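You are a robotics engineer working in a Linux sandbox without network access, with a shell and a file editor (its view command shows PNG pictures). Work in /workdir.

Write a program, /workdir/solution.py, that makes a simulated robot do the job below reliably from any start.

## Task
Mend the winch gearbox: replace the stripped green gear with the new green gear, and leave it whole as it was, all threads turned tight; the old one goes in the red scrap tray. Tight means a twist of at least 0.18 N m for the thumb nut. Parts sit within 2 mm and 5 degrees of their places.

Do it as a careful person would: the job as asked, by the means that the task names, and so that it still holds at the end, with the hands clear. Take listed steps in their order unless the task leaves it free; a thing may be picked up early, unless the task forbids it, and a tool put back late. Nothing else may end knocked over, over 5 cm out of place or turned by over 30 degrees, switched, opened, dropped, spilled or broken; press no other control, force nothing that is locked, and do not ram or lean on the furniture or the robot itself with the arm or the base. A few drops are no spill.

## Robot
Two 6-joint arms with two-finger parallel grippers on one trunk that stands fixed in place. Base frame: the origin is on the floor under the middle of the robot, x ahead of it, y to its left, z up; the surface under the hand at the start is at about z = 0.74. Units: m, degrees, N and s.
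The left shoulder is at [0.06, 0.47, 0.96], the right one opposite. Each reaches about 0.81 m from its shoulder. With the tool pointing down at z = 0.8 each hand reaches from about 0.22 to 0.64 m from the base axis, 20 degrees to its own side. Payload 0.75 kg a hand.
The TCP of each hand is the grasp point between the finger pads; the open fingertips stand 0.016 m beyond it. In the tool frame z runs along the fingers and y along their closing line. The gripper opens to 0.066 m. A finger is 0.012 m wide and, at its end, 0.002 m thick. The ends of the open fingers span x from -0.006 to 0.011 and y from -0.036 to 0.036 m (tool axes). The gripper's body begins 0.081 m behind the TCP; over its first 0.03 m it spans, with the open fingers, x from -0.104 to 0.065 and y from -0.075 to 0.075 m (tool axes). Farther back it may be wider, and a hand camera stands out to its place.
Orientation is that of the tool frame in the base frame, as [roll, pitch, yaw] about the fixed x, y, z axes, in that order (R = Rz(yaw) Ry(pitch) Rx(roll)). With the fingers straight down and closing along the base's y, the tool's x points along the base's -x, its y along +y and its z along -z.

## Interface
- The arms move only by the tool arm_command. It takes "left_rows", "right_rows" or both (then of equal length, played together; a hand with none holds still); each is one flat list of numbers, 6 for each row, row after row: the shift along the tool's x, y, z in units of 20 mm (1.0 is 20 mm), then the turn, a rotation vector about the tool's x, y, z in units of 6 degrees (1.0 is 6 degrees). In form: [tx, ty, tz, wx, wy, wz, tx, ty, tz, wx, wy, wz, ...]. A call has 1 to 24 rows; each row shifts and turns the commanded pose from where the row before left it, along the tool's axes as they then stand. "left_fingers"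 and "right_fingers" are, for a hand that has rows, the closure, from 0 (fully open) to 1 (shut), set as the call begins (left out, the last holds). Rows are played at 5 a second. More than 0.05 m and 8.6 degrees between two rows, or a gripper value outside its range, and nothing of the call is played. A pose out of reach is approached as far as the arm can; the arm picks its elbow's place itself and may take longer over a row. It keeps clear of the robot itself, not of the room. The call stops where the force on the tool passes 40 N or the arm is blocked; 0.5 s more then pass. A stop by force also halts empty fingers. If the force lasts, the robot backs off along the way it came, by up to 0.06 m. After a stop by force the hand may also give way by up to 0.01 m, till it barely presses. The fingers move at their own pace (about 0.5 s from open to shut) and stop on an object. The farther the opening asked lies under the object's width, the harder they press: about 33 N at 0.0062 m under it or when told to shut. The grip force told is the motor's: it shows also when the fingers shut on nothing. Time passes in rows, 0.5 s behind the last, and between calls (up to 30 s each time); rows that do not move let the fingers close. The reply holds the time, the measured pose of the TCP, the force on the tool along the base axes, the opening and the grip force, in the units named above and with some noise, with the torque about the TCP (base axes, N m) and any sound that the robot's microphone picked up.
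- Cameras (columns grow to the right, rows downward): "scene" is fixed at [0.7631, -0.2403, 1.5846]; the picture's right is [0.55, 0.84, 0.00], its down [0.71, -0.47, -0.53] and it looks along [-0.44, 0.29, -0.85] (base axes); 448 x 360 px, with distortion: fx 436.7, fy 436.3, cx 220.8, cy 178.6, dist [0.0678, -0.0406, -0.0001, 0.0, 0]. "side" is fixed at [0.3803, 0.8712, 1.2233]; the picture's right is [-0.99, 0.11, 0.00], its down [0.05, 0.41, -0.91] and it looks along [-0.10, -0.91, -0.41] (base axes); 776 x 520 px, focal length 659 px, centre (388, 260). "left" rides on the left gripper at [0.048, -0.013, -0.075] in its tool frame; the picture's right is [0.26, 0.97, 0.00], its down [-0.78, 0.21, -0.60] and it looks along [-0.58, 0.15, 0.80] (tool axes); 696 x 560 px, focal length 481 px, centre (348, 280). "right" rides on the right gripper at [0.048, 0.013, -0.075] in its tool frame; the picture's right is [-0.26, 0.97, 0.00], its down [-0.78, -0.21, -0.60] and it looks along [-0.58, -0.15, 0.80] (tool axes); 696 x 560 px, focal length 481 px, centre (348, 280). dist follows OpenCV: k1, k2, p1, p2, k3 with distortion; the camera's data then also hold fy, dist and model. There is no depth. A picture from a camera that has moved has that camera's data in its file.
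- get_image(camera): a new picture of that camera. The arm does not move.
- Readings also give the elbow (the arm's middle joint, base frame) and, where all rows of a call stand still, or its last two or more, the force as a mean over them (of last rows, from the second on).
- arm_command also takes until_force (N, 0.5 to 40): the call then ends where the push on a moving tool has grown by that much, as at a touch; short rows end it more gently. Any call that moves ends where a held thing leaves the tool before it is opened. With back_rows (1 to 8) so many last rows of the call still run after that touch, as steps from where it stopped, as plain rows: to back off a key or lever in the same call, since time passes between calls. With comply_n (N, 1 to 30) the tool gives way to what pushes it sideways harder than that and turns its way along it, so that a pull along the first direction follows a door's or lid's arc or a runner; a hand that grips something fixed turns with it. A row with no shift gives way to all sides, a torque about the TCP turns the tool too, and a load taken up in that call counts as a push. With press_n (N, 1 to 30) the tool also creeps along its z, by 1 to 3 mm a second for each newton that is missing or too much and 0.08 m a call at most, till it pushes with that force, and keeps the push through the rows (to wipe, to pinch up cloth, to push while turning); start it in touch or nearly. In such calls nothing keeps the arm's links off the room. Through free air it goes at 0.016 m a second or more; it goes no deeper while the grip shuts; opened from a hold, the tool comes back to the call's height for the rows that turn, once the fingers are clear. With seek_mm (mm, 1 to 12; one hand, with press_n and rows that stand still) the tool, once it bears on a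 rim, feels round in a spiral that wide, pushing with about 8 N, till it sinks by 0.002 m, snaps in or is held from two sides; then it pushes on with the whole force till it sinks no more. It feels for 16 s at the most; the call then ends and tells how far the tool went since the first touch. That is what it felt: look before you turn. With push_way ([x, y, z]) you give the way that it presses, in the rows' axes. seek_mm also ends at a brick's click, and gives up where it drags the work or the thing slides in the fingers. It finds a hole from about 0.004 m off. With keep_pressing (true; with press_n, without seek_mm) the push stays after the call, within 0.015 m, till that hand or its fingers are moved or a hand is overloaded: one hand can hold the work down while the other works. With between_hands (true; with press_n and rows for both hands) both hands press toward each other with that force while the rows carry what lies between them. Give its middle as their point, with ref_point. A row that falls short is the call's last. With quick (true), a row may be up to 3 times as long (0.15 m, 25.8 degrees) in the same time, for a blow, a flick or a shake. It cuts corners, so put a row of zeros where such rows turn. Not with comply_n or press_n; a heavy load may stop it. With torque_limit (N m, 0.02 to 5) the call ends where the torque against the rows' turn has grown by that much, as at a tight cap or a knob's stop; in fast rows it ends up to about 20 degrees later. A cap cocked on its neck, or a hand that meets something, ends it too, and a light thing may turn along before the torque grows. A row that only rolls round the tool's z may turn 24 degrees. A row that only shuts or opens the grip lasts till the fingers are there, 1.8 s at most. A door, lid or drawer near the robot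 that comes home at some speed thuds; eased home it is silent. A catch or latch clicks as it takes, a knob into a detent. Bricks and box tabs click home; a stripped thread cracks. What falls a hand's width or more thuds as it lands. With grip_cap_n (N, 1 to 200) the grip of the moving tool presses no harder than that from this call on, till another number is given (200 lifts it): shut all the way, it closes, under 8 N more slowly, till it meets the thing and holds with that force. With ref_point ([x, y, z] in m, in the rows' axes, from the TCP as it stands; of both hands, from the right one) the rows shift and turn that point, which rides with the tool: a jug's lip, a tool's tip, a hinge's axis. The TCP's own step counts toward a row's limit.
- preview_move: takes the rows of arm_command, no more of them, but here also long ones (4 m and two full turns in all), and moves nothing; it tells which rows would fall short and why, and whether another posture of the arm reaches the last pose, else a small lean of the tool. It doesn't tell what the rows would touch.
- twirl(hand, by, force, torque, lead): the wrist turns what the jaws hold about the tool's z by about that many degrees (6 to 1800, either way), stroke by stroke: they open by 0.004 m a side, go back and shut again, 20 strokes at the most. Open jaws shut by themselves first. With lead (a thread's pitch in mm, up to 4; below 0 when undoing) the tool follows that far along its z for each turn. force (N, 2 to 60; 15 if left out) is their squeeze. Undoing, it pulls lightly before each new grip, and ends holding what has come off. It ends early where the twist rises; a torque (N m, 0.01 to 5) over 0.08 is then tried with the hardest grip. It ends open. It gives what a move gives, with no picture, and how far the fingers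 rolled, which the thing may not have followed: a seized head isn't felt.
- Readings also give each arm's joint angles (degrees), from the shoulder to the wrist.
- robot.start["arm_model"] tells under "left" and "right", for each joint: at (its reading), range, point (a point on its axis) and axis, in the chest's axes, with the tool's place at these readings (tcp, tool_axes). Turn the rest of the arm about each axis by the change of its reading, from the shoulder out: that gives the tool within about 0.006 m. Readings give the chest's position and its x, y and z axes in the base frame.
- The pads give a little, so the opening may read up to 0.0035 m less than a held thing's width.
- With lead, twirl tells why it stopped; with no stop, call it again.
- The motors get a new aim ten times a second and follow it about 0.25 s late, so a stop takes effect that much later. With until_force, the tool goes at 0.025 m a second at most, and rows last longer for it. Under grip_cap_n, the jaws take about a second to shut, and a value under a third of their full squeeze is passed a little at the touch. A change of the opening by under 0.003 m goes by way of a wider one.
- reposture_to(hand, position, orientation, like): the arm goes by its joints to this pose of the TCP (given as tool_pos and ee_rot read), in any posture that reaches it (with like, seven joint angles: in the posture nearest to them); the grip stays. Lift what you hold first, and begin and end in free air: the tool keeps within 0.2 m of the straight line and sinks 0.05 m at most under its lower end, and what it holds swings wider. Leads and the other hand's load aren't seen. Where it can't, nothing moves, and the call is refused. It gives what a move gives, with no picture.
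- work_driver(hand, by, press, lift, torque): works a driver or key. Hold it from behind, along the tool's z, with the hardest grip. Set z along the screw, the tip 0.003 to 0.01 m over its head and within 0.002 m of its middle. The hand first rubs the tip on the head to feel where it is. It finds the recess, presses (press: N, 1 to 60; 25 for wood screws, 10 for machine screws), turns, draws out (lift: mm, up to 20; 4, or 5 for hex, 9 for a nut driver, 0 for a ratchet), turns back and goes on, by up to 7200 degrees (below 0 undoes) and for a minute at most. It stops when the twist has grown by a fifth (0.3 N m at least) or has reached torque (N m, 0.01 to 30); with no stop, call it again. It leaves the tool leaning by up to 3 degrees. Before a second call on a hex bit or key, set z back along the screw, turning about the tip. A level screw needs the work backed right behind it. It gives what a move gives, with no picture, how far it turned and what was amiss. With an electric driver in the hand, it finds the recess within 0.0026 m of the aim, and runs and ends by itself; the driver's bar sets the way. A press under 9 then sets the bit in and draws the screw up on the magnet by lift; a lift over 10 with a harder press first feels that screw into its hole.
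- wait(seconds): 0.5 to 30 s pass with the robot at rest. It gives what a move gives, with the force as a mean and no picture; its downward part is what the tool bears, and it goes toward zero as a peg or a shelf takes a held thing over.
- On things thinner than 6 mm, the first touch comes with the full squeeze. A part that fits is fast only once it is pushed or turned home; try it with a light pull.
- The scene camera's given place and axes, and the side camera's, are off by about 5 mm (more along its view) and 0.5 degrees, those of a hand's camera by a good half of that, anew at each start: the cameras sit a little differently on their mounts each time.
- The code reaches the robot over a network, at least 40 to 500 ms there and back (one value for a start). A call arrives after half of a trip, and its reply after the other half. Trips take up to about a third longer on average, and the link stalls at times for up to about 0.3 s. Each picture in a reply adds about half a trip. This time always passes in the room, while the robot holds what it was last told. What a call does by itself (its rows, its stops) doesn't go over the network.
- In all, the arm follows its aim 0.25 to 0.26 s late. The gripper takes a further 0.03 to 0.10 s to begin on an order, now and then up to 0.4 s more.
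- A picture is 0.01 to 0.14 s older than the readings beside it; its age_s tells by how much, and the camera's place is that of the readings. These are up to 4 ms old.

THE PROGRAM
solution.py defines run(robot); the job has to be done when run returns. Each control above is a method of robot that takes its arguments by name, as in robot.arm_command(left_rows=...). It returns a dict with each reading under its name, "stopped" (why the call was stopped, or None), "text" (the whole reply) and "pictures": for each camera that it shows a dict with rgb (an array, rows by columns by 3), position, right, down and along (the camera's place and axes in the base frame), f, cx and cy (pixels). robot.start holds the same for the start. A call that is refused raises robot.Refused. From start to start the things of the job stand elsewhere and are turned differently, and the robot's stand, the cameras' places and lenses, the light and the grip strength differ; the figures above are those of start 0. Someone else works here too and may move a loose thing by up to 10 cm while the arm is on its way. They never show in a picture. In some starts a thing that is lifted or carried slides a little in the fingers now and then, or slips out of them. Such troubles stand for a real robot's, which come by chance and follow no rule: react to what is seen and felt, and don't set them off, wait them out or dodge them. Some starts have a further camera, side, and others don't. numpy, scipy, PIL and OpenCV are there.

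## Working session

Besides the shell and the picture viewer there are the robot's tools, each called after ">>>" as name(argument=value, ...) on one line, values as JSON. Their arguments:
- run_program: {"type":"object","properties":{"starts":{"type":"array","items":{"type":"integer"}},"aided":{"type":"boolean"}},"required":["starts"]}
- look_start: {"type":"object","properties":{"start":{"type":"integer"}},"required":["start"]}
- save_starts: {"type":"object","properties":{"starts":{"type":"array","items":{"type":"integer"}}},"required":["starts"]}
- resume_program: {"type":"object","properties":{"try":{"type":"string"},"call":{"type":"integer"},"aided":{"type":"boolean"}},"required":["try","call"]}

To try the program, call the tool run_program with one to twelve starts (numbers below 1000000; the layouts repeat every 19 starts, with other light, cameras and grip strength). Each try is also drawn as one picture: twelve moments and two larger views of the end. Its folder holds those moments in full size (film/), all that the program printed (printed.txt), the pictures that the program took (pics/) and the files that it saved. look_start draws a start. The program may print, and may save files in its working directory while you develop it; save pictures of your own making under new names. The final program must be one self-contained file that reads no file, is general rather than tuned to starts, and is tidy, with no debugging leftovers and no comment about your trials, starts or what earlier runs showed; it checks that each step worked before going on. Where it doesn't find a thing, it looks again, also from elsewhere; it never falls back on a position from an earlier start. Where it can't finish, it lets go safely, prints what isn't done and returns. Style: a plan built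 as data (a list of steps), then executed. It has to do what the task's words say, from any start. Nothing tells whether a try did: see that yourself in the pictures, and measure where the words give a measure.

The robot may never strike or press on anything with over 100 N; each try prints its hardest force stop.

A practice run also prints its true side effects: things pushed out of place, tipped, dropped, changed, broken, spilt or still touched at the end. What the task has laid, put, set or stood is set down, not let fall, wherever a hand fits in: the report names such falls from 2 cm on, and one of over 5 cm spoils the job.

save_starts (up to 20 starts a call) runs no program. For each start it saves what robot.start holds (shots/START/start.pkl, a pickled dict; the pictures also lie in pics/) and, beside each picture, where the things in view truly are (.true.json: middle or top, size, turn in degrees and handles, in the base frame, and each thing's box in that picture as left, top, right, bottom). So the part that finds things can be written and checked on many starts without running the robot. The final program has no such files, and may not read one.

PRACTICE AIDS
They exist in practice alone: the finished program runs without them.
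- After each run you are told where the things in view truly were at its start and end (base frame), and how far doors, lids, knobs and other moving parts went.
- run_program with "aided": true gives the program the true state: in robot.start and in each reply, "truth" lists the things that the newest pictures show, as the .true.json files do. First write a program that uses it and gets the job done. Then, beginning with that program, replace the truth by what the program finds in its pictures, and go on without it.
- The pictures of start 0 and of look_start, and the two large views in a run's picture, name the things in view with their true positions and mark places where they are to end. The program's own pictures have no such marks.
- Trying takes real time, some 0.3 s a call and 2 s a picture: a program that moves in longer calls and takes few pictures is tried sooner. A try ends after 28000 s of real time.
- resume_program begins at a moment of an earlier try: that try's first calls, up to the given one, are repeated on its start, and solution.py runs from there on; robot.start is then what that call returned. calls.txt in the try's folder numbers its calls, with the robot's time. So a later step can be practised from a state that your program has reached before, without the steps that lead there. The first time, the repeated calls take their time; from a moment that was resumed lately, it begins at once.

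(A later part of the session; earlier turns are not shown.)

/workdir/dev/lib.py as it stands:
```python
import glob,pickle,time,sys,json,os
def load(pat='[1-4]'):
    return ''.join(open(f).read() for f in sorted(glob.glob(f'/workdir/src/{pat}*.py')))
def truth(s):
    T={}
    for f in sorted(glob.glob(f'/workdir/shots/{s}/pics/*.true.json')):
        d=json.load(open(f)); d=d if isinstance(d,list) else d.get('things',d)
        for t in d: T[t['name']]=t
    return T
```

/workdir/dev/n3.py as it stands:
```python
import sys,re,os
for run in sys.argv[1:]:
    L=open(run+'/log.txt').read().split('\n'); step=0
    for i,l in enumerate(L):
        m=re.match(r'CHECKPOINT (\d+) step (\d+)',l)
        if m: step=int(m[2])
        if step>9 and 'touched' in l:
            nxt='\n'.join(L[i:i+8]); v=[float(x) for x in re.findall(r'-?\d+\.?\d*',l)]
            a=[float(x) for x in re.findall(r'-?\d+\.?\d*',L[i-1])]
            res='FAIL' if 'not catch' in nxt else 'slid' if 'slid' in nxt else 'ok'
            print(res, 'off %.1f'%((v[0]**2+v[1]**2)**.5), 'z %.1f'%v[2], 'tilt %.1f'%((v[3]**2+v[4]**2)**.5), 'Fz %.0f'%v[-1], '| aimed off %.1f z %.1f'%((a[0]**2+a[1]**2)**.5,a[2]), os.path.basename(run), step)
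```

```bash
cd /workdir && cat src/30_vision.py src/35_find.py; cat dev/debug.py; cat dev/e3.py; cat dev/T.sh
```

```text
# ---------------------------------------------------------------- pictures

def edge_field(tones, valid):
    """The direction of the edges at each pixel, as the cosine and sine of twice its angle."""
    gx, gy = (cv2.Sobel(tones, -1, 1 - k, k) / 8 for k in (0, 1))
    xx, yy, xy = (gx * gx).sum(2), (gy * gy).sum(2), (gx * gy).sum(2)
    return (np.dstack([xx - yy, 2 * xy]) * (valid / (xx + yy + 0.035 ** 2))[..., None]).astype(np.float32)


def edge_stencil(pixels, normals, size):
    """The like of edge_field for edge points of a shape."""
    stencil, cells = np.zeros((size[1], size[0], 2), np.float32), np.round(pixels).astype(int)
    np.add.at(stencil, (cells[:, 1], cells[:, 0]),
              np.c_[normals[:, 0] ** 2 - normals[:, 1] ** 2, 2 * normals[:, 0] * normals[:, 1]] / len(cells))
    return cv2.GaussianBlur(stencil, (0, 0), 0.8)


class View:
    """A picture with its camera's pose; free marks the pixels that the fingers do not cover."""
    HUES = {"red": (-22, 9), "orange": (10, 36), "green": (85, 168), "blue": (205, 245)}

    def __init__(self, picture):
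        self.rgb = np.ascontiguousarray(picture["rgb"])
        self.height, self.width = self.rgb.shape[:2]
        self.focal = np.array([picture["f"], picture.get("fy", picture["f"])])
        self.middle = np.array([picture["cx"], picture["cy"]]) - 0.5
        self.dist = np.asarray(picture.get("dist", np.zeros(5)), float)
        axes = Rotation.from_matrix(np.c_[picture["right"], picture["down"], picture["along"]]).as_matrix()
        self.pose = frame(axes, 1000 * np.asarray(picture["position"]))
        self.smooth = cv2.GaussianBlur(self.rgb.astype(np.float32), (0, 0), 0.9)
        mix = np.array([[1 / 3, 1 / 3, 1 / 3], [1.2, -1.2, 0], [-0.5, -0.5, 1]], np.float32)
        self.tones = cv2.transform(np.log(self.smooth + 18), mix)
        self.slopes = [cv2.Sobel(self.tones, -1, 1 - k, k) / 8 for k in (0, 1)]
        self.free = np.ones((self.height, self.width), np.uint8)
        self.field = None

    def pixels(self, points):
        """Pixels of points that are given in the camera's frame."""
        flat = points[..., :2] / np.maximum(points[..., 2:], 1.0)
        if self.dist.any():
            square = np.minimum((flat ** 2).sum(-1, keepdims=True), 1.0)
            flat = flat * (1 + square * (self.dist[0] + square * (self.dist[1] + square * self.dist[4])))
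        return flat * self.focal + self.middle

    def on_plane(self, pixel, height):
        """The point at that height which the pixel shows."""
        way = self.pose[:3, :3] @ np.r_[(pixel - self.middle) / self.focal, 1]
        return self.pose[:3, 3] + way * (height - self.pose[2, 3]) / min(way[2], -0.05)

    def shows(self, pixels):
        cells = np.round(pixels).astype(int)
        inside = ((cells > 3) & (cells < (self.width - 4, self.height - 4))).all(-1)
        inside[inside] = self.free[cells[inside][:, 1], cells[inside][:, 0]] > 0
        return inside

    def cover(self, points):
        """Marks the hull of these points of the camera's frame as not free."""
        hull = cv2.convexHull(np.clip(self.pixels(points), -4000, 4000).astype(np.int32))
        cv2.fillConvexPoly(self.free, hull, 0)

    def mask_fingers(self, tool_in_camera, opening):
        for side in (-1, 1):
            tip, root = finger_corners(side, opening)
            self.cover(apply(tool_in_camera, np.vstack([tip, root, root + 0.45 * (root - tip)])))
            knuckle = [(x, side * (opening / 2 + y), z) for x, z in ((-24, -35), (26, -37), (-24, -62), (29, -62))
                       for y in (7, 45)]
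            self.cover(apply(tool_in_camera, knuckle))
        self.free = cv2.erode(self.free, np.ones((9, 9), np.uint8))

    def colour(self, name):
        """The pixels of that colour; black is what is much darker than the table."""
        if name == "black":
            grey = self.smooth.mean(2)
            laid, seen = self.from_above(grey, np.arange(300.0, 520, 8), np.arange(-600.0, 600, 8), TABLE)
            return (grey < 0.62 * np.percentile(laid[seen] if seen.any() else grey, 60)) & (self.free > 0)
        hue, saturation, value = cv2.split(cv2.cvtColor(self.smooth / 255, cv2.COLOR_RGB2HSV))
        low, high = self.HUES[name]
        least = 0.28 if name == "green" else 0.45
        return ((hue - low) % 360 < high - low) & (saturation > least) & (value > 0.09) & (self.free > 0)

    def from_above(self, image, xs, ys, height, axes=np.eye(4)):
        """The image laid out on a grid at one height (rows along x), and which cells the picture shows."""
        grid = np.stack(np.broadcast_arrays(xs[:, None], ys[None], height), -1)
        points = apply(inv(self.pose) @ axes, grid)
        pixels = self.pixels(points)
        seen = self.shows(pixels) & (points[..., 2] > 20)
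        return cv2.remap(image.astype(np.float32), pixels.astype(np.float32), None, cv2.INTER_LINEAR), seen

    def edge_strength(self, pixels, normals):
        """The slope across the wanted direction at rows of pixels, and how much it is an edge of that direction."""
        along_x, along_y = (cv2.remap(s, pixels.astype(np.float32), None, cv2.INTER_LINEAR) for s in self.slopes)
        a, b = normals[:, None, None, 0], normals[:, None, None, 1]
        across = np.linalg.norm(along_x * a + along_y * b, axis=2)
        aside = np.linalg.norm(along_x * b - along_y * a, axis=2)
        return across, across ** 2 / (across ** 2 + 3 * aside ** 2 + 1e-9) * across / (across + 0.03)

    def find_edges(self, pixels, normals, reach):
        """How far along each normal the likeliest edge lies, and how clear it is."""
        step = 0.5 if reach < 2.4 else 1.0
        offsets = np.arange(-max(3, int(2.5 * reach)), max(3, int(2.5 * reach)) + 0.01, step)
        slope, clear = self.edge_strength(pixels[:, None] + offsets[:, None] * normals[:, None], normals)
        clear[:, [0, -1]] = 0
        clear[:, 1:-1] *= (slope[:, 1:-1] >= slope[:, :-2]) & (slope[:, 1:-1] > slope[:, 2:])
        best = np.clip((clear * np.exp(-0.5 * (offsets / reach) ** 2)).argmax(1), 1, len(offsets) - 2)
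        row = np.arange(len(pixels))
        before, at, after = slope[row, best - 1], slope[row, best], slope[row, best + 1]
        fine = np.clip(0.5 * (before - after) / np.minimum(before - 2 * at + after, -1e-9), -1, 1)
        return offsets[best] + step * fine, clear[row, best]

    def best_shift(self, pixels, normals, reach):
        """The shift of at most reach pixels that lays these edges best on the picture's, and its score."""
        if self.field is None:
            self.field = edge_field(cv2.GaussianBlur(self.tones, (0, 0), 1.4)[::2, ::2], self.free[::2, ::2])
        cells, half = np.round(pixels / 2).astype(int), int(reach / 2) + 1
        low, high = cells.min(0) - 2, cells.max(0) + 3
        move = np.array([[1.0, 0, half - low[0]], [0, 1.0, half - low[1]]])
        window = cv2.warpAffine(self.field, move, tuple(int(n) for n in high - low + 2 * half))
        match = cv2.matchTemplate(window, edge_stencil(cells - low, normals, high - low), cv2.TM_CCORR)
        _, score, _, corner = cv2.minMaxLoc(match)
        return 2.0 * (np.array(corner) - half), score


class Fit:
    """Lays the edges of parts on a picture by one rigid motion.

    group and others are lists of (part, pose in the camera's frame); the others only hide things.
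    doubt is the covariance of the motion about pivot, in the camera's frame.
    """

    def __init__(self, view, group, others, pivot, doubt):
        self.view, self.group, self.others, self.pivot, self.doubt = view, group, others, pivot, doubt
        self.motion, self.score, self.count, self.information = np.eye(4), 0.0, 0, np.zeros((6, 6))

    def hidden(self, points, motion, skip=None):
        hit = np.zeros(len(points), bool)
        for part, pose in [(part, motion @ pose) for part, pose in self.group] + self.others:
            back = inv(pose)
            local = apply(back, points)
            for solid in part.solids:
                if solid is not skip:
                    hit |= solid.hides(local, back[:3, 3])
        return hit

    def in_view(self, rows, pose, motion, skip=None):
        """Points, tangents and weights of these edge rows, and which of them can be seen."""
        points = apply(pose, rows[:, :3])
        seen = (rows[:, 9] > 0) & (points[:, 2] > 20) & self.view.shows(self.view.pixels(points))
        lifted = points[seen] + 0.25 * rows[seen, 3:6] @ pose[:3, :3].T - 0.1 * unit(points[seen])
        seen[seen] = ~self.hidden(lifted, motion, skip)
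        return np.c_[points, rows[:, 6:9] @ pose[:3, :3].T, rows[:, 9]], seen

    def samples(self, motion, teeth=True):
        found = []
        for part, pose in self.group:
            pose = motion @ pose
            rows = np.vstack([s.edges(inv(pose)[:3, 3]) for s in part.solids if teeth or not s.teeth])
            rows, seen = self.in_view(rows, pose, motion)
            found.append(rows[seen])
        return np.vstack(found)

    def project(self, samples, motion=np.eye(4)):
        points = apply(motion, samples[:, :3])
        pixels = self.view.pixels(points)
        along = unit(self.view.pixels(points + 0.1 * samples[:, 3:6] @ motion[:3, :3].T) - pixels)
        return points, pixels, np.c_[along[:, 1], -along[:, 0]]

    def sensitivity(self, points, directions):
        """Pixels moved along the directions for each unit of twist."""
        depth = points[:, 2:]
        shift = self.view.focal[0] * np.c_[directions, -(directions * points[:, :2] / depth).sum(1)] / depth
        return np.c_[shift, np.cross(points - self.pivot, shift)]

    def guesses(self, teeth):
        """The best few motions of a coarse search over the doubt."""
        samples = self.samples(self.motion, teeth)
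        if len(samples) < 15:
            return []
        root = np.linalg.cholesky(self.doubt)
        flow = np.stack([self.sensitivity(samples[:, :3], np.tile(way, (len(samples), 1))) @ root for way in np.eye(2)])
        mean = flow.mean(1)
        slide = np.linalg.pinv(mean)
        rest = (flow @ (np.eye(6) - slide @ mean)).reshape(-1, 6) / np.sqrt(len(samples))
        _, sizes, modes = np.linalg.svd(rest, full_matrices=False)
        steps = [min(int(2.2 * size / 3.5 + 0.4), most) for size, most in zip(sizes, (4, 3, 1))]
        reach = min(3 * np.linalg.norm(mean, 2) + 3, 130)
        found = []
        for place in itertools.product(*[np.linspace(-2, 2, 2 * n + 1) if n else [0] for n in steps]):
            six = np.array(place) @ modes[:3]
            _, pixels, normals = self.project(samples, twist(root @ six, self.pivot))
            shift, score = self.view.best_shift(pixels, normals, reach)
            six = six + slide @ shift
            found.append((score * np.exp(-0.01 * six @ six), twist(root @ six, self.pivot) @ self.motion))
        return [motion for _, motion in sorted(found, key=lambda item: -item[0])[:3]]

    def refine(self, motion, reaches=(3, 2.2, 1.6, 1.3, 1, 1), teeth=True):
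        """Gives the score, the motion, the number of edge points and their information matrix."""
        prior = np.linalg.inv(self.doubt)
        for turn, reach in enumerate(reaches):
            if turn % 3 == 0:
                samples, base = self.samples(motion, teeth), inv(motion)
                if len(samples) < 15:
                    return 0.0, motion, 0, np.zeros((6, 6))
            points, pixels, normals = self.project(samples, motion @ base)
            offsets, clear = self.view.find_edges(pixels, normals, 1.3 * reach)
            slopes, so_far, step = self.sensitivity(points, normals), untwist(motion, self.pivot), np.zeros(6)
            for _ in range(4):
                weights = clear ** 2 * samples[:, 6] / (1 + ((offsets - slopes @ step) / (0.8 * reach)) ** 2) ** 2
                information = (slopes.T * weights) @ slopes
                step = np.linalg.solve(information + prior, (slopes.T * weights) @ offsets - prior @ so_far)
            motion = twist(step, self.pivot) @ motion
        score = np.average(clear * np.exp(-0.5 * offsets ** 2), weights=samples[:, 6])
        return score, motion, len(samples), information

    def turn_teeth(self, motion):
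        """Sets the phase of each toothed solid of the group to what the picture shows."""
        for part, pose in self.group:
            pose = motion @ pose
            for solid in (solid for solid in part.solids if solid.teeth):
                phases, rows, trial = solid.phase + np.arange(-6, 6) * 30 / solid.teeth, [], copy.copy(solid)
                for phase in phases:
                    trial.set_phase(phase)
                    rows.append(trial.edges(inv(pose)[:3, 3])[:len(trial.points)])
                samples, seen = self.in_view(np.vstack(rows), pose, motion, solid)
                if seen.sum() < 14 * len(phases):
                    continue
                _, pixels, normals = self.project(samples[seen])
                offsets, clear = self.view.find_edges(pixels, normals, 1.5)
                scores = np.zeros(len(seen))
                scores[seen] = clear * np.exp(-0.5 * (offsets / 1.5) ** 2)
                scores = scores.reshape(len(phases), -1).sum(1) / (seen.reshape(len(phases), -1).sum(1) + 5)
                best = scores.argmax()
                before, at, after = scores[best - 1], scores[best], scores[(best + 1) % len(phases)]
                solid.set_phase(phases[best] + 0.5 * (before - after) / min(before - 2 * at + after, -1e-9)
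                                * 30 / solid.teeth)

    def run(self, teeth=True):
        """Fits the group; with teeth false, the coarse search does not rely on the gears' phases."""
        def merit(result):
            six = untwist(result[1], self.pivot)
            return result[0] * np.exp(-0.004 * six @ np.linalg.solve(self.doubt, six))

        def with_teeth(motion, reaches=(2, 1.5, 1.2, 1, 1)):
            self.turn_teeth(motion)
            return self.refine(motion, reaches)

        tried = [self.refine(motion, teeth=teeth) for motion in [self.motion] + self.guesses(teeth)]
        best = max(tried, key=merit)[1]
        if not teeth and any(part.toothed for part, _ in self.group):
            best = max((with_teeth(motion, (3, 2.2, 1.6, 1.3, 1, 1)) for motion in (best, self.motion)), key=merit)[1]
        self.score, self.motion, self.count, self.information = with_teeth(best)
        return self


def fit_fingers(view, tool_in_camera, opening):
    """The twist of the tool in its own frame that lays the fingers' outlines on the picture, with its information."""
    rows = []
    for side in (-1, 1):
        tip, root = finger_corners(side, opening)
        for a, b, out, shares in ((tip[0], tip[1], UP, np.linspace(0.15, 0.85, 12)),
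                                  (tip[0], root[0], -X, np.linspace(0.04, 0.75, 24)),
                                  (tip[2], root[2], side * Y, np.linspace(0.04, 0.75, 24))):
            rows += [np.r_[a + share * (b - a), unit(b - a), out] for share in shares]
< truncated lines 264-353 >
...-54, 54)]
    outside += [(x + 18, y, 15) for x in (-130, 130) for y in (-30, 0, 30)]
    probes += [(dark, inside, 1.0), (dark, outside, -0.7)]
    anchors = [middle for middle, area in blobs(view, view.colour("orange"), TABLE + 48) if 150 < area < 6000][:6]
    score, pose = best_place(view, probes, anchors, 24, range(0, 360, 9))
    say("find gearbox", score)
    return pose @ frame(at=18 * X) if score > 0.8 else None


def find_tray(view):
    """The poses at which the red scrap tray may stand."""
    red = cv2.morphologyEx(view.colour("red").astype(np.uint8), cv2.MORPH_CLOSE, np.ones((5, 5), np.uint8))
    for outline in cv2.findContours(red, cv2.RETR_EXTERNAL, cv2.CHAIN_APPROX_SIMPLE)[0]:
        cv2.fillConvexPoly(red, cv2.convexHull(outline), 1)
    anchors = [middle for middle, area in blobs(view, red, TABLE + 15) if area > 3000][:3]
    red = cv2.GaussianBlur(red.astype(np.float32), (0, 0), 1.5)

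    def square(half, height):
        return [apply(upright((0, 0, 0), yaw), (half, along, height))
                for yaw in range(0, 360, 90) for along in (-42, -21, 0, 21, 42)]

    probes = [(red, square(55, 29) + square(52, 3) + square(30, 4), 1.0), (red, square(68, 15) + square(76, 15), -1.0)]
    found = [best_place(view, probes, [anchor], 54, range(0, 90, 9)) for anchor in anchors]
    say("find tray", [score for score, _ in found])
    return [pose for score, pose in found if score > 0.2]


def hull_of(pixels):
    """The convex hull of pixels, its area and its centroid."""
    hull = cv2.convexHull(pixels.astype(np.float32))
    moments = cv2.moments(hull)
    return hull, moments["m00"], np.array([moments["m10"], moments["m01"]]) / max(moments["m00"], 1e-6)


def dropped(view, part, pose, height=TABLE):
    """The pose moved along the line of sight until the part rests at that height."""
    way = apply(pose, part.middle) - view.pose[:3, 3]
    return shifted(pose, way * (height - part.lowest(pose)) / min(way[2], -1.0))


def find_round(view, part, box):
    """The poses at which the outline of a gear or a nut suits a patch of its colour, on the table or the gearbox."""
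    def laid_on(patch, rotation, height):
        pose = dropped(view, part, frame(rotation, view.on_plane(patch[2], height + 10)), height)
        for _ in range(2):
            shape, size, centre = hull_of(view.pixels(apply(inv(view.pose) @ pose, part.corners)))
            pose = shifted(pose, view.on_plane(patch[2], height + 10) - view.on_plane(centre, height + 10))
        common = cv2.intersectConvexConvex(shape, patch[0])[0] if size else 0.0
        return common / (size + patch[1] - common), pose

    mask = cv2.morphologyEx(view.colour(part.colour).astype(np.uint8), cv2.MORPH_OPEN, np.ones((3, 3), np.uint8))
    mask = cv2.morphologyEx(mask, cv2.MORPH_CLOSE, np.ones((7, 7), np.uint8))
    patches = [hull_of(line) for line in cv2.findContours(mask, cv2.RETR_LIST, cv2.CHAIN_APPROX_SIMPLE)[0]]
    toppled = [rot(heading(way) * lean * DEG) for lean in part.topples for way in range(0, 360, 15 if lean < 180 else 360)]
    poses = []
    for patch in (patch for patch in patches if patch[1] > 150 and view.on_plane(patch[2], TABLE)[0] < GRID_X[-1]):
        heights = [TABLE + 2] + [height for height in TABLE + np.array([35, 55, 80])
                                 if (np.abs(apply(inv(box), view.on_plane(patch[2], height))[:2]) < (125, 50)).all()]
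        merit, pose = max((laid_on(patch, np.eye(3), height) for height in heights), key=itemgetter(0))
        if merit > 0.35:
            other = max((laid_on(patch, turn, height) for turn in toppled for height in heights), key=itemgetter(0))
            poses.append([pose] + [other[1]] * bool(other[0] > merit - 0.03))
    return poses


def find_bar(view, bar, height):
    """The few level poses at that height at which the outline of the bar's top suits the picture best."""
    xs, ys = np.arange(100.0, 720, 2), np.arange(-800.0, 800, 2)
    tones, seen = view.from_above(view.tones, xs, ys, height + bar.height)
    top, left, rows, columns = np.array(cv2.boundingRect(seen.astype(np.uint8)))[[1, 0, 3, 2]]
    field = cv2.copyMakeBorder(edge_field(tones, seen)[top:top + rows, left:left + columns], *[60] * 4, 0)
    outline = np.vstack([np.c_[solid.points, solid.normals] for solid in bar.solids])
    found = []
    for yaw in np.arange(0, 180, 2.0):
        turn = rot(UP * yaw * DEG)[1::-1, :2]
        stencil = edge_stencil(outline[:, :2] @ turn.T / 2 + 60, outline[:, 2:] @ turn.T, (121, 121))
        _, score, _, (column, row) = cv2.minMaxLoc(cv2.matchTemplate(field, stencil, cv2.TM_CCORR))
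        found.append((score, upright((xs[top + row], ys[left + column], height), yaw)))
    poses = []
    for _, pose in sorted(found, key=lambda item: -item[0]):
        if all(np.abs(apply(inv(other) @ pose, [(-60, 0, 0), (60, 0, 0)])[:, 1]).max() > 12 for other in poses):
            poses.append(pose)
    return poses[:3]


def slide_bar(view, bar, pose):
    """How far along its length the bar's holes suit the picture best, and how well they suit it at that pose."""
    tones, seen = view.from_above(view.tones, np.arange(-240.0, 241), np.arange(-14.0, 15), bar.height, pose)
    field, outlines = edge_field(tones, seen), [np.c_[solid.points, solid.normals] for solid in bar.solids]
    whole, holes = (edge_stencil(rows[:, 1::-1] + (14, 120), rows[:, :1:-1], (29, 241))
                    for rows in (np.vstack(outlines), np.vstack(outlines[1:])))
    share = max(np.abs(holes)[seen[120:-120]].sum() / np.abs(holes).sum(), 0.3)
    return cv2.matchTemplate(field, whole, cv2.TM_CCORR).argmax() - 120, (field[120:-120] * holes).sum() / share


def find_table_edge(view, before):
    """Where the table ends toward the robot, given that it reaches at least to x = before."""
    xs = np.arange(max(before, 240.0), 224, -4)
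    tones, seen = view.from_above(view.tones, xs, GRID_Y, TABLE)
    steps = [np.linalg.norm(np.median(step[both], 0)) if both.any() else 1.0
             for step, both in zip(tones[2:] - tones[:-2], seen[2:] & seen[:-2])]
    return xs[np.argmax(np.array(steps) >= 0.7 * max(steps))]


def bare_table(view):
    """Which cells of the grid look like bare table, and which the picture shows at all."""
    tones, seen = view.from_above(cv2.GaussianBlur(view.tones, (0, 0), view.width / 500), GRID_X, GRID_Y, TABLE)
    seen = cv2.erode(seen.astype(np.uint8), np.ones((3, 3))) > 0
    strip = seen & (GRID[..., 0] > 300) & (GRID[..., 0] < 520)
    if not strip.any():
        return strip, strip
    off = tones - np.percentile(tones[strip], (60,), axis=0) * (1, 0, 0) - np.median(tones[strip], 0) * (0, 1, 1)
    slope = np.sqrt(sum(cv2.Sobel(tones, -1, 1 - k, k) ** 2 for k in (0, 1)).sum(2)) / 8
    return (off[..., 0] > -0.5) & (np.linalg.norm(off[..., 1:], axis=2) < 0.13) & (slope < 0.06), seen

import pickle as _pickle
cv2.setNumThreads(1)
_log = open("log.txt", "w")
_count = [0]
_events = []
np.set_printoptions(precision=2, suppress=True, linewidth=200)


def say(*words):
    print(*words, file=_log, flush=True)


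def note(what, view=None, fit=None, six=None):
    _count[0] += 1
    name = "n%03d_%s" % (_count[0], what.replace(" ", "_"))
    if fit is not None:
        say(name, "call %d" % (len(_events) - 1 + (_RESUME[1] if _RESUME else 0)), "score %.2f n %d" % (fit.score, fit.count), six[:3], six[3:] / DEG)
        im = (255 * (view.rgb[..., ::-1] / 255.) ** 0.75).astype(np.uint8)
        for p in view.pixels(fit.samples(fit.motion)[:, :3]):
            cv2.circle(im, tuple(np.round(p * 8).astype(int)), 5, (255, 0, 255), -1, cv2.LINE_AA, 3)
        cv2.imwrite(name + ".jpg", im, [1, 80])


_REPLAY = None


class _Spy:
    def __init__(self, robot):
        self.last = {}
        self._robot, self.start, self.Refused, self._n, self._old = robot, robot.start, getattr(robot, "Refused", Exception), 0, []
        if _REPLAY:
            self._old = _load(_REPLAY[0])[:_REPLAY[1] + 1]
            self.start = self._old[0][2]
        _events.append(("start", {}, dict(self.start)))

    def __getattr__(self, name):
        def call(**arguments):
            self._n += 1
            if self._n < len(self._old):
                assert self._old[self._n][0] == name, ("replay differs", self._n, name)
                reply = dict(self._old[self._n][2])
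                reply["pictures"] = {c: dict(p, rgb=cv2.imdecode(p["rgb"], 1)) for c, p in reply.get("pictures", {}).items()}
            else:
                reply = getattr(self._robot, name)(**arguments)
            self.last = reply if reply.get("truth") else getattr(self, "last", reply)
            keep = dict(reply)
            keep["pictures"] = {c: dict(p, rgb=cv2.imencode(".jpg", p["rgb"], [1, 97, cv2.IMWRITE_JPEG_SAMPLING_FACTOR, cv2.IMWRITE_JPEG_SAMPLING_FACTOR_444])[1]) for c, p in (reply.get("pictures") or {}).items()}
            if self._n < len(self._old):
                keep = self._old[self._n][2]
            else:
                reply = dict(reply, pictures={c: dict(p, rgb=cv2.imdecode(p["rgb"], 1)) for c, p in keep["pictures"].items()}) if _LOSSY else reply
            _events.append((name, arguments, keep))
            if reply.get("stopped") or name not in ("arm_command", "get_image"):
                extra = [l for l in reply.get("text", "").split("\n") if not l.startswith(("left", "right", "chest"))]
                say("  call", self._n, name, {k: v for k, v in arguments.items() if not k.endswith("rows")}, "->", reply.get("stopped"), extra)
            return reply
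        return call


_LOSSY = True


def _save():
    with open("events.pkl", "ab") as f:
        for e in _events[_saved[0]:]:
            _pickle.dump(e, f)
    for e in _events[_saved[0]:]:
        e[2].pop("pictures", None)
    _saved[0] = len(_events)


def _load(run):
    out = []
    with open("/workdir/runs/%s/events.pkl" % run, "rb") as f:
        while f.peek(1):
            out.append(_pickle.load(f))
    return out


_saved = [0]


def _truth(robot):
    return [(t["name"], np.round(1000 * np.array(t["centre"])), t.get("yaw"), t.get("tilt")) for t in robot.last.get("truth", []) if "centre" in t]


def rel(b, part):
    p = b.off_seat(part)
    return "rel %s tilt %s yaw %.1f" % (p[:3, 3], p[:2, 2] / DEG, azimuth(p[:3, 0]))


def note_map(b, view, bare, seen):
    _count[0] += 1
    im = view.from_above(view.rgb, GRID_X, GRID_Y, TABLE)[0][..., ::-1] * seen[..., None]
    im = (255 * (im / 255) ** 0.7).astype(np.uint8)
    marked = im.copy(); marked[bare & seen, 1] = 255
    total = np.dstack([255 * b.bare / np.maximum(b.mapped, 1)] * 3).astype(np.uint8)
    cv2.imwrite("n%03d_map.jpg" % _count[0], np.vstack([x[::-1, ::-1] for x in (im, marked, total)]))


def _plain(b):
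    def flat(o, skip):
        return {k: copy.deepcopy(v) for k, v in vars(o).items() if k not in skip}
    return dict(bench=flat(b, ("robot", "arms", "parts", "slots", "tray")),
                arms=[dict(flat(a, ("robot", "values", "holding")), holding=a.holding and a.holding.name) for a in b.arms],
                parts={n: dict({k: copy.deepcopy(v) for k, v in vars(p).items() if k in ("place", "mounted")}, hand=p.hand and p.hand.name, phases=[s.phase for s in p.solids if s.teeth]) for n, p in b.parts.items()})


def _restore(b, data):
    for k, v in data["bench"].items():
        if k == "state":
            b.state[:] = v
        else:
            setattr(b, k, v)
    arms = {a.name: a for a in b.arms}
    for a, d in zip(b.arms, data["arms"]):
        vars(a).update(d)
        a.holding = b.parts.get(d["holding"])
    for n, d in data["parts"].items():
        p = b.parts[n]
        vars(p).update({k: v for k, v in d.items() if k != "phases"})
        p.hand = arms.get(d["hand"])
        for s, phase in zip([s for s in p.solids if s.teeth], d["phases"]):
            s.set_phase(phase)


_RESUME = None


def checkpoint(b, index):
    n = b.robot._n
    start = dict(b.robot.start)
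    _pickle.dump((_plain(b), start, index), open("ck%04d.pkl" % n, "wb"))
    clock = max([e[2].get("clock", 0) for e in _events[-30:]])
    say("CHECKPOINT", n, "step", index, wording(PLAN[index]), "clock %.0f" % clock, "cpu %.0f" % __import__("time").process_time())
    _save()


def tr(robot):
    say("    truth", "; ".join("%s %d %d %d y%d t%d" % (n[:7], *c, y, t or 0) for n, c, y, t in _truth(robot) if any(w in n for w in ("nut", "case", "bar", "green", "drum", "scrap"))))


_STOP = 99


def run(robot):
    robot = _Spy(robot)
    try:
        first = 0
        if _RESUME:
            data, start, first = _pickle.load(open("/workdir/runs/%s/ck%04d.pkl" % _RESUME, "rb"))
            robot.start, robot._n = start, _RESUME[1]
        b = Mechanic(robot)
        if _RESUME:
            _restore(b, data)
        globals()["_B"] = b
        for index in range(first, min(len(PLAN), _STOP)):
            checkpoint(b, index)
            if not carry_out(b, PLAN[index]):
                print("Not done from", wording(PLAN[index])); say("FAILED", wording(PLAN[index]))
                carry_out(b, PLAN[-1])
                break
            tr(robot)
        else:
            print("Reached step", min(len(PLAN), _STOP), "of", len(PLAN)); say("DONE")
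    except Exception:
        import traceback; say(traceback.format_exc()); print(traceback.format_exc())
    _save()

_TOPPLE = {100: {"drum-end nut": 80, "motor-end nut": 70}, 101: {"drum gear": 60}, 102: {"new gear": 60}, 103: {"stripped gear": 60},
           104: {"drum gear": 80, "motor-end nut": 85}, 105: {"new gear": 75, "stripped gear": 75}}.get(int(__import__("os").getcwd().split("start")[-1]), {})
_take = Mechanic.take
_put_aside = Mechanic.put_aside


def _topple(self, part):
    arm, lean = part.hand, _TOPPLE.pop(part.name)
    spots = [s for s in self.free_spots(part, {arm}) if arm.distance(s[:3, 3]) > 380] or self.free_spots(part, {arm})
    at = spots[0][:3, 3]
    self.travel(arm, frame(hand_down(arm.outward(at), 20), at + UP * 140))
    try:
        arm.go(frame(hand_down(arm.outward(at), lean), at + UP * (40 + lean / 2)), pace=8, free=False)
    except Trouble as trouble:
        say("TOPPLE", trouble)
    arm.fingers(60)
    arm.go(frame(hand_down(arm.outward(at), 10), at + UP * 150), pace=8, free=False)
    self.robot.wait(seconds=1)
    arm.picture(); tr(self.robot)
    raise Trouble("TOPPLED " + part.name)


def _take2(self, arm, part, grip):
    _take(self, arm, part, grip)
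    if part.name in _TOPPLE:
        _topple(self, part)


def _put_aside2(self, part, *takers):
    if part.hand and part.name in _TOPPLE:
        _topple(self, part)
    _put_aside(self, part, *takers)


Mechanic.take, Mechanic.put_aside = _take2, _put_aside2
#!/bin/bash
# T.sh run before after : log round each TROUBLE
grep -v "surprise [0-9]\.\|surprise 1[0-9]\.\|_sight_" /workdir/runs/$1/log.txt | grep -B${2:-8} -A${3:-0} "TROUBLE\|FAILED\|Traceback" | sed -e 's/  */ /g; s/\[ /[/g; s/ \]/]/g' | cut -c1-${4:-170}
```

```bash
cd /workdir && ls runs | grep ^030; grep -c TROUBLE runs/030_*/log.txt; grep -h "mounted True\|mounted False" runs/0{27,28,29,30}_*/log.txt | wc -l; for r in runs/0{28,29,30}_*; do awk '/CHECKPOINT/{s=$0} s ~ /fit the bridge/ && /  mounted (True|False)/{print FILENAME, $0}' $r/log.txt | sed -e 's/  */ /g; s/runs.//; s/.log.txt//' | head -4; done
```

```text
030_start10
030_start100
030_start101
030_start102
030_start103
030_start104
030_start105
030_start34
030_start35
runs/030_start10/log.txt:0
runs/030_start100/log.txt:13
runs/030_start101/log.txt:2
runs/030_start102/log.txt:1
runs/030_start103/log.txt:10
runs/030_start104/log.txt:12
runs/030_start105/log.txt:2
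runs/030_start34/log.txt:2
runs/030_start35/log.txt:1
197
028_start11 mounted True rel [0.07 0. 1.48] tilt [-0.25 0.26] yaw -179.9
028_start13 mounted True rel [ 0.03 -0.19 1.23] tilt [ 0.41 -1.36] yaw 0.1
028_start14 mounted True rel [0.05 0.07 0.84] tilt [ 0.19 -3.47] yaw 0.0
028_start16 mounted True rel [-0. 0.07 1.18] tilt [0.54 0.13] yaw 0.1
028_start17 mounted True rel [-0.07 -0.27 1.29] tilt [-0.47 -1.26] yaw 0.1
028_start18 mounted True rel [-0.06 -0.08 0.22] tilt [-0.22 -1.87] yaw -0.1
028_start26 mounted True rel [-0.11 -0.01 1.85] tilt [ 0.63 -0.49] yaw 0.1
028_start28 mounted True rel [ 0.06 -0.11 1.48] tilt [-0.6 -0.3] yaw -0.0
028_start5 mounted True rel [-0.05 -0.06 0.95] tilt [ 0.16 -1.86] yaw 0.1
028_start6 mounted True rel [0.09 0.41 1.65] tilt [-0.61 -4.61] yaw -0.4
029_start10 mounted True rel [-0.16 0.15 0.68] tilt [-0.06 0.35] yaw -0.0
029_start19 mounted True rel [-0.14 0.47 1.02] tilt [ 0.48 -1.63] yaw 0.2
029_start20 mounted True rel [-0.04 0.07 1.29] tilt [-0.57 0.13] yaw -0.2
029_start21 mounted True rel [-0.15 0.29 1.2 ] tilt [ 0.41 -2.12] yaw 0.0
029_start22 mounted True rel [-0.09 -0.05 1.15] tilt [0.46 1.05] yaw 0.0
029_start23 mounted True rel [0. 0.11 1.38] tilt [-0.64 -0.35] yaw -0.1
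029_start31 mounted True rel [0.03 0.15 1.04] tilt [-0.47 1.73] yaw -0.1
029_start32 mounted True rel [-0.01 -0.23 1.45] tilt [ 0.54 -0.89] yaw 0.4
029_start34 mounted True rel [-0.07 -0.27 0.99] tilt [-0.32 -1. ] yaw -0.2
029_start35 mounted False rel [-1.11 2.1 6.87] tilt [-4.78 2.75] yaw -0.7
029_start6 mounted True rel [0.12 0.47 1.44] tilt [-0.5 -3.77] yaw -0.2
029_start8 mounted True rel [-0.14 -0.34 1.37] tilt [-0.6 0.07] yaw 0.2
030_start10 mounted True rel [-0.1 -0.06 0.97] tilt [0.14 0.6 ] yaw 0.0
030_start100 mounted True rel [-0.13 -0.08 0.95] tilt [ 0.1 -0.69] yaw 0.0
030_start101 mounted True rel [0.06 0.11 1.12] tilt [-0.69 -0.5 ] yaw 0.0
030_start102 mounted True rel [-0.07 0.39 1.55] tilt [ 0.58 -1.87] yaw 0.0
030_start103 mounted True rel [ 0.09 -0.32 1.7 ] tilt [-0.63 0.51] yaw -0.1
030_start103 mounted True rel [0.11 0.2 1.39] tilt [-0.74 -3.9 ] yaw -0.1
030_start103 mounted True rel [0.08 0.14 1.56] tilt [-0.93 -4.25] yaw -0.3
030_start103 mounted True rel [0.11 0.16 1.58] tilt [-0.79 -3.14] yaw -0.2
030_start105 mounted True rel [-0.08 0.21 1.71] tilt [0.62 0.76] yaw -0.1
030_start105 mounted True rel [ 0.08 -0.02 0.77] tilt [-0.04 0.74] yaw 0.0
030_start34 mounted True rel [-0.06 -0.29 1.26] tilt [-0.49 -1.48] yaw -0.1
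030_start35 mounted True rel [-0.02 0.12 1.16] tilt [ 0.35 -0.13] yaw 0.1
```

```bash
cd /workdir && grep -h TROUBLE runs/030_*/log.txt | sed 's/| call.*//' | sort | uniq -c | sort -rn; python dev/n3.py runs/030_* | tail -40
```

```text
     11 TROUBLE screw on the motor-end nut the motor-end nut does not catch its thread 
     10 TROUBLE fit the drum gear the drum gear is no longer where it was 
      7 TROUBLE fit the bridge bar the bridge bar is not down on its seat 
      2 TROUBLE unscrew the motor-end nut TOPPLED motor-end nut 
      2 TROUBLE take off the drum gear TOPPLED drum gear 
      2 TROUBLE scrap the stripped gear TOPPLED stripped gear 
      2 TROUBLE fit the new gear TOPPLED new gear 
      1 TROUBLE unscrew the drum-end nut TOPPLED drum-end nut 
      1 TROUBLE take off the bridge bar the bridge bar is not in the fingers 
      1 TROUBLE screw on the motor-end nut the motor-end nut has slid in the fingers 
      1 TROUBLE screw on the motor-end nut the left hand was stopped as it turned 
      1 TROUBLE screw on the motor-end nut the gearbox is no longer where it was 
      1 TROUBLE screw on the drum-end nut the drum-end nut is no longer where it was 
      1 TROUBLE fit the new gear the new gear is no longer where it was 
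ok off 0.4 z 6.1 tilt 1.0 Fz 9 | aimed off 0.8 z 10.0 030_start10 10
ok off 0.6 z 7.7 tilt 1.7 Fz 12 | aimed off 0.7 z 10.2 030_start10 11
FAIL off 0.1 z 4.9 tilt 0.3 Fz 4 | aimed off 0.7 z 11.1 030_start100 10
ok off 0.6 z 4.4 tilt 0.1 Fz 4 | aimed off 0.6 z 11.6 030_start100 10
ok off 0.2 z 4.0 tilt 0.3 Fz 4 | aimed off 0.2 z 9.5 030_start100 10
FAIL off 0.3 z 5.8 tilt 0.6 Fz 3 | aimed off 0.6 z 12.2 030_start100 10
FAIL off 1.2 z 4.6 tilt 0.0 Fz 4 | aimed off 0.4 z 10.0 030_start100 10
ok off 0.9 z 5.2 tilt 1.1 Fz 5 | aimed off 0.8 z 11.1 030_start100 10
FAIL off 0.2 z 4.4 tilt 0.5 Fz 4 | aimed off 0.6 z 11.2 030_start100 10
ok off 0.7 z 4.3 tilt 0.1 Fz 4 | aimed off 0.7 z 11.3 030_start100 10
FAIL off 1.3 z 4.6 tilt 0.9 Fz 5 | aimed off 0.5 z 12.0 030_start100 10
ok off 0.4 z 5.1 tilt 0.3 Fz 4 | aimed off 0.5 z 11.2 030_start100 10
ok off 0.4 z 6.4 tilt 0.5 Fz 10 | aimed off 0.7 z 10.2 030_start101 10
ok off 0.8 z 6.8 tilt 1.1 Fz 14 | aimed off 0.6 z 11.1 030_start101 11
ok off 0.7 z 5.2 tilt 1.1 Fz 8 | aimed off 0.8 z 10.7 030_start102 10
ok off 2.4 z 7.3 tilt 0.5 Fz 7 | aimed off 0.4 z 10.4 030_start102 11
slid off 0.3 z 3.0 tilt 0.4 Fz 4 | aimed off 0.6 z 10.3 030_start103 10
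ok off 1.3 z 5.5 tilt 1.0 Fz 6 | aimed off 0.4 z 8.8 030_start103 10
ok off 1.4 z 5.8 tilt 1.3 Fz 8 | aimed off 0.5 z 10.5 030_start103 10
ok off 0.8 z 6.2 tilt 1.3 Fz 12 | aimed off 0.7 z 13.0 030_start103 11
ok off 0.4 z 6.3 tilt 0.9 Fz 10 | aimed off 0.4 z 11.3 030_start105 10
ok off 0.9 z 6.4 tilt 1.6 Fz 6 | aimed off 0.2 z 9.0 030_start105 11
ok off 1.4 z 9.3 tilt 0.8 Fz 4 | aimed off 0.3 z 14.9 030_start34 10
ok off 1.1 z 4.2 tilt 0.7 Fz 6 | aimed off 0.7 z 11.1 030_start34 11
ok off 0.2 z 7.6 tilt 0.3 Fz 12 | aimed off 0.7 z 11.7 030_start35 10
ok off 0.0 z 7.0 tilt 0.2 Fz 11 | aimed off 0.7 z 12.2 030_start35 11
```

```bash
cd /workdir && grep TROUBLE runs/0{24,25,26,27,28,29}_*/log.txt | sed 's/| call.*//; s/runs.//; s/.log.txt:TROUBLE//' | grep -i "fingers\|slid\|no longer" | uniq -c | cut -c1-150; cat runs/030_start35/printed.txt | head -20; ls runs/030_start100 | grep -v "^n[0-9]\|^ck"
```

```text
      1 026_start0 unscrew the drum-end nut the fingers do not get round the drum-end nut 
      1 026_start0 fit the new gear the new gear does not show in the fingers 
      6 026_start15 screw on the motor-end nut the motor-end nut is no longer where it was 
      1 026_start4 unscrew the motor-end nut the fingers do not get round the motor-end nut 
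      7 026_start4 fit the drum gear the drum gear is no longer where it was 
      1 027_start15 screw on the motor-end nut the fingers do not get round the motor-end nut 
      1 027_start4 unscrew the motor-end nut the fingers do not get round the motor-end nut 
      8 028_start10 fit the bridge bar the fingers do not get round the bridge bar 
      1 028_start13 fit the bridge bar the bridge bar is not in the fingers 
      1 028_start16 fit the drum gear the drum gear is no longer where it was 
      1 028_start17 fit the bridge bar the bridge bar is not in the fingers 
      8 028_start6 screw on the drum-end nut the drum-end nut is no longer where it was 
      1 028_start8 fit the new gear the new gear is no longer where it was 
      1 028_start8 fit the bridge bar the fingers do not get round the bridge bar 
      1 029_start10 screw on the motor-end nut the fingers missed the motor-end nut 
      2 029_start23 screw on the motor-end nut the fingers do not get round the motor-end nut 
      1 029_start23 screw on the drum-end nut the drum-end nut has slid in the fingers 
      1 029_start31 fit the bridge bar the bridge bar is not in the fingers 
      1 029_start34 unscrew the motor-end nut the fingers do not get round the motor-end nut 
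      1 029_start34 screw on the motor-end nut the gearbox is no longer where it was 
      1 029_start34 screw on the motor-end nut the fingers do not get round the motor-end nut 
      1 029_start34 screw on the motor-end nut the gearbox is no longer where it was 
screw on the drum-end nut: the drum-end nut is no longer where it was
Reached step 13 of 13
calls.txt
events.pkl
film
film.png
log.txt
pics
printed.txt
solution.py
```

```bash
cd /workdir && grep -n "TOPPLE\|truth" runs/030_start100/log.txt | cut -c1-330 | head -12; ls runs/030_start100 | grep "nut" | sed -n '30,70p' | tr '\n' ' '
```

```text
37:    truth gearbox 342 54 786 y-43 t0; green g 352 279 767 y-117 t0; blue dr 382 17 804 y-43 t0; bridge  342 54 822 y-43 t0; thumb n 269 123 832 y-43 t0; thumb n 415 -14 832 y-43 t0; strippe 357 43 800 y-43 t0; red scr 317 -166 755 y50 t0
46:    truth gearbox 342 54 786 y-43 t0; green g 352 279 767 y-117 t0; blue dr 382 17 804 y-43 t0; bridge  342 54 822 y-43 t0; thumb n 269 123 832 y-43 t0; thumb n 415 -14 832 y-43 t0; strippe 357 43 800 y-43 t0
103:    truth gearbox 341 52 786 y-44 t0; green g 352 279 767 y-117 t0; blue dr 380 14 804 y-44 t0; bridge  341 52 822 y-44 t0; thumb n 269 122 832 y-44 t0; thumb n 337 -356 754 y112 t90; strippe 355 41 800 y-44 t0; red scr 317 -166 755 y50 t0
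104:TROUBLE unscrew the drum-end nut TOPPLED drum-end nut | call 112
110:    truth gearbox 341 52 786 y-44 t0; green g 352 279 767 y-117 t0; blue dr 380 14 804 y-44 t0; bridge  341 52 822 y-44 t0; thumb n 269 122 832 y-44 t0; thumb n 337 -356 754 y112 t90; strippe 355 41 800 y-44 t0; red scr 317 -166 755 y50 t0
167:    truth gearbox 341 52 786 y-44 t0; green g 352 279 767 y-117 t0; blue dr 380 14 804 y-44 t0; bridge  341 52 822 y-44 t0; thumb n 358 426 746 y-52 t180; thumb n 337 -356 754 y112 t90; strippe 355 41 800 y-44 t0
168:TROUBLE unscrew the motor-end nut TOPPLED motor-end nut | call 178
175:    truth gearbox 341 52 786 y-44 t0; green g 352 279 767 y-117 t0; blue dr 380 14 804 y-44 t0; bridge  341 52 822 y-44 t0; thumb n 358 426 746 y-52 t180; thumb n 337 -356 754 y112 t90; strippe 355 41 800 y-44 t0
215:    truth gearbox 341 52 786 y-44 t0; green g 352 279 767 y-117 t0; blue dr 380 14 804 y-44 t0; bridge  365 377 744 y-15 t0; thumb n 358 426 746 y-52 t180; thumb n 337 -356 754 y112 t90; strippe 355 41 800 y-44 t0
235:    truth gearbox 341 52 786 y-44 t0; green g 352 279 767 y-117 t0; blue dr 431 139 752 y-30 t0; bridge  365 377 744 y-15 t0; thumb n 358 426 746 y-52 t180; thumb n 337 -356 754 y112 t90; strippe 355 41 800 y-44 t0
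286:    truth gearbox 341 52 786 y-44 t0; green g 352 279 767 y-117 t0; blue dr 431 139 752 y-30 t0; bridge  365 377 744 y-15 t0; thumb n 358 426 746 y-52 t180; thumb n 337 -356 754 y112 t90; strippe 317 -167 761 y-56 t0; red scr 317 -166 755 y50 t0
330:    truth gearbox 341 52 786 y-44 t0; green g 354 40 800 y-153 t0; blue dr 431 139 752 y-30 t0; bridge  365 377 744 y-15 t0; thumb n 358 426 746 y-52 t180; thumb n 337 -356 754 y112 t90; strippe 317 -167 761 y-56 t0; red scr 317 -166 755 y50 t0
n202_measure_motor-end_nut.jpg n203_measure_motor-end_nut.jpg n204_measure_motor-end_nut.jpg n205_measure_motor-end_nut.jpg n206_measure_motor-end_nut.jpg n207_measure_motor-end_nut.jpg n208_measure_motor-end_nut.jpg n210_measure_motor-end_nut.jpg n212_measure_motor-end_nut.jpg n214_measure_motor-end_nut.jpg n216_measure_motor-end_nut.jpg n218_measure_motor-end_nut.jpg n220_measure_motor-end_nut.jpg n221_measure_motor-end_nut.jpg n223_measure_motor-end_nut.jpg n225_measure_motor-end_nut.jpg n227_measure_motor-end_nut.jpg n228_measure_motor-end_nut.jpg n230_measure_motor-end_nut.jpg n232_measure_motor-end_nut.jpg n234_measure_motor-end_nut.jpg n236_measure_motor-end_nut.jpg n238_measure_motor-end_nut.jpg n240_measure_motor-end_nut.jpg n242_measure_motor-end_nut.jpg n244_measure_motor-end_nut.jpg n246_measure_motor-end_nut.jpg n247_measure_motor-end_nut.jpg n248_measure_motor-end_nut.jpg n249_measure_motor-end_nut.jpg n250_measure_motor-end_nut.jpg n251_measure_motor-end_nut.jpg n252_measure_motor-end_nut.jpg n253_measure_motor-end_nut.jpg n254_measure_motor-end_nut.jpg n255_measure_motor-end_nut.jpg n256_measure_motor-end_nut.jpg n257_measure_motor-end_nut.jpg n258_measure_motor-end_nut.jpg n259_measure_motor-end_nut.jpg n261_measure_motor-end_nut.jpg 
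```

```bash
cd /workdir && cat dev/ev.py | head -40; cat dev/m.py; awk '/CHECKPOINT/{s=$0} s ~ /screw on the motor/ {print}' runs/030_start100/log.txt | grep -v surprise | head -24 | sed -e 's/  */ /g' | cut -c1-150;  awk '/CHECKPOINT/{s=$0} s ~ /screw on the motor/ {print}' runs/030_start101/log.txt | grep -v surprise | head -14 | sed -e 's/  */ /g' | cut -c1-150
```

```text
import pickle,sys,os
os.environ['OMP_NUM_THREADS']='1'
sys.path.insert(0,'/workdir/dev')
from lib import *
import numpy as np, cv2
np.set_printoptions(precision=2, suppress=True, linewidth=200)
def events(run):
    out=[]
    with open(f'/workdir/runs/{run}/events.pkl','rb') as f:
        while f.peek(1): out.append(pickle.load(f))
    return out
def pic(e,name=None):
    ps=e[2]['pictures']; p=ps[name] if name else list(ps.values())[0]
    return dict(p,rgb=cv2.imdecode(p['rgb'],1) if p['rgb'].ndim<3 else p['rgb'])
def say(*a): pass
def note(*a,**k): pass
def note_map(*a,**k): pass
def rel(*a): return ''
def bench(G,run,ck,cls='Mechanic'):
    """rebuild the mechanic from a checkpoint; G = globals with the sources loaded"""
    src=open('/workdir/dev/debug.py').read()
    exec(src[src.index('def _restore'):src.index('_RESUME = None')],G)
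    data,start,idx=pickle.load(open(f'/workdir/runs/{run}/ck{ck:04d}.pkl','rb'))
    class R: pass
    r=R(); r.start=start; r._n=0
    b=G[cls](r); G['_restore'](b,data); return b
class Fake:
    class Refused(Exception): pass
    def __init__(s,run,n=0,off=0):
        s.E=events(run); s._n=n; s.off=off
        s.start=dict(s.E[0][2]); s.start['pictures']={c:pic(s.E[0],c) for c in s.start['pictures']}
    def __getattr__(s,name):
        def call(**a):
            s._n+=1; e=s.E[s._n-s.off]; assert e[0]==name,('differs',s._n,name)
            r=dict(e[2]); r['pictures']={c:pic(e,c) for c in r.get('pictures',{})}
            return r
        return call
import cv2,numpy as np,sys,glob,os
# m.py ncols scale files...
nc=int(sys.argv[1]); sc=float(sys.argv[2]); ims=[]
for f in sys.argv[3:]:
    im=cv2.imread(f)
    im=cv2.resize(im,None,fx=sc,fy=sc,interpolation=cv2.INTER_AREA if sc<1 else cv2.INTER_CUBIC)
    if ims and im.shape!=ims[0].shape: im=cv2.resize(im,ims[0].shape[1::-1])
    cv2.putText(im,os.path.basename(f)[:-4],(5,18),0,0.55,(0,255,255),1); ims.append(im)
while len(ims)%nc: ims.append(ims[0]*0)
cv2.imwrite('/workdir/dev/m.png',np.vstack([np.hstack(ims[i:i+nc]) for i in range(0,len(ims),nc)]))
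CHECKPOINT 344 step 10 screw on the motor-end nut clock 672 cpu 45
n200_measure_motor-end_nut call 346 score 0.58 n 94 [ 7.52 1.81 -10.18] [-0.91 1.55 0.08]
n201_measure_motor-end_nut call 346 score 0.48 n 94 [0.84 0.1 0.11] [ 0.01 0.05 -0. ]
n202_measure_motor-end_nut call 346 score 0.34 n 94 [ 1.15 -0.03 -0.93] [-0.56 1.97 -0.51]
n203_measure_motor-end_nut call 346 score 0.48 n 94 [ 0.04 -0. -0.05] [ 0.05 0.2 -0. ]
n204_measure_motor-end_nut call 346 score 0.49 n 94 [ 0.4 0.03 -0.77] [ 0.09 0.2 -0. ]
n205_measure_motor-end_nut call 346 score 0.48 n 94 [ 0.16 0.02 -0.09] [ 0.01 0.05 -0. ]
take motor-end nut left lean 0 roll -7 [363.08 425.14 740.21] tilt 0
n206_measure_motor-end_nut call 348 score 0.43 n 91 [-0.1 -0.31 -0.79] [0.23 0.4 0. ]
n207_measure_motor-end_nut call 348 score 0.42 n 91 [ 0.19 -0.03 -0.37] [ 0.02 0.03 -0. ]
 shut 26.4 F [-3.4 -0.4 5.9]
 lifted 33.5 F [-0.2 0.3 -7.6]
n208_measure_motor-end_nut call 353 score 0.38 n 68 [-0.34 -0.44 0.43] [ 0.15 -0.84 -0.01]
 in hand [-0.36 0.03 21.09] [ 1.1 -0.33 -57.28] open 26.4 rel [-150.81 276.67 -52.13] tilt [-0.13 -0.4 ] yaw 44.6
n209_sight_left call 356 score 0.54 n 128 [ 0.73 -0.45 0.02] [-0.11 -0.16 -0.14]
n210_measure_motor-end_nut call 356 score 0.49 n 68 [ 0.07 -0.16 0.78] [0.81 0.34 0. ]
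 in hand [-0.27 0. 20.31] [ 1.94 -0.57 -57.26] open 26.4 rel [ 0.08 -0.58 34.95] tilt [ 0.9 -0.35] yaw 156.8
n211_sight_left call 358 score 0.58 n 92 [0.16 0.2 0.17] [-0.03 0. -0.02]
n212_measure_motor-end_nut call 358 score 0.45 n 68 [ 0.17 -0.28 0.52] [ 0.38 -0.09 -0. ]
 in hand [ 0. -0.15 19.8 ] [ 2.31 -0.43 -57.25] open 26.4 rel [ 1.07 0.3 13.09] tilt [ 0.18 -0.29] yaw 156.7
 aimed True rel [-0.47 0.57 11.12] tilt [ 0.31 -0.29] yaw 156.8
 touched rel [0.11 0.1 4.88] tilt [ 0.23 -0.16] yaw 156.9 F [ 1. -1.6 4.1]
 circled rel [ 0.54 -0.3 2.06] tilt [ 0.07 -0.04] yaw 156.8 F [ 0.9 -3. 7.5]
 turned -310 rise 6.02 T [-0.14 0. 0.08] roll T -0.08 F [-1.8 2.8 3.8]
CHECKPOINT 329 step 10 screw on the motor-end nut clock 581 cpu 44
n198_measure_motor-end_nut call 332 score 0.58 n 94 [ 0.45 0.53 -0.85] [-0.69 0.21 -0.01]
n199_measure_motor-end_nut call 332 score 0.58 n 94 [0.02 0.12 0.12] [-0.03 -0.02 -0. ]
n200_measure_motor-end_nut call 332 score 0.32 n 94 [ 1.97 0.4 -1.92] [-0. 2.67 0.41]
n201_measure_motor-end_nut call 332 score 0.58 n 94 [-0.02 -0. 0.03] [-0.13 -0.06 -0. ]
n202_measure_motor-end_nut call 332 score 0.58 n 94 [-0.14 -0.01 0.21] [-0.12 -0.01 -0. ]
n203_measure_motor-end_nut call 332 score 0.58 n 94 [-0.05 0.05 0.08] [-0.03 -0.02 -0. ]
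take motor-end nut left lean 0 roll 0 [339.7 393.06 740.38] tilt 0
n204_measure_motor-end_nut call 334 score 0.51 n 91 [ 1.59 -0.31 0.1 ] [0.16 0.12 0. ]
n205_measure_motor-end_nut call 334 score 0.51 n 91 [-0.01 -0.02 0.09] [0.04 0.02 0. ]
 shut 26.8 F [ 1. -0.7 2.8]
 lifted 33.5 F [-1.5 -0.5 -8.2]
n206_measure_motor-end_nut call 339 score 0.49 n 70 [-0.08 0. 0.66] [ 0.32 -0.69 -0.01]
 in hand [ 0.58 0.24 19.91] [ 0.43 -0.58 -57.29] open 26.8 rel [-349.12 -37.89 -51.44] tilt [0.76 0.04] yaw 92.0
```

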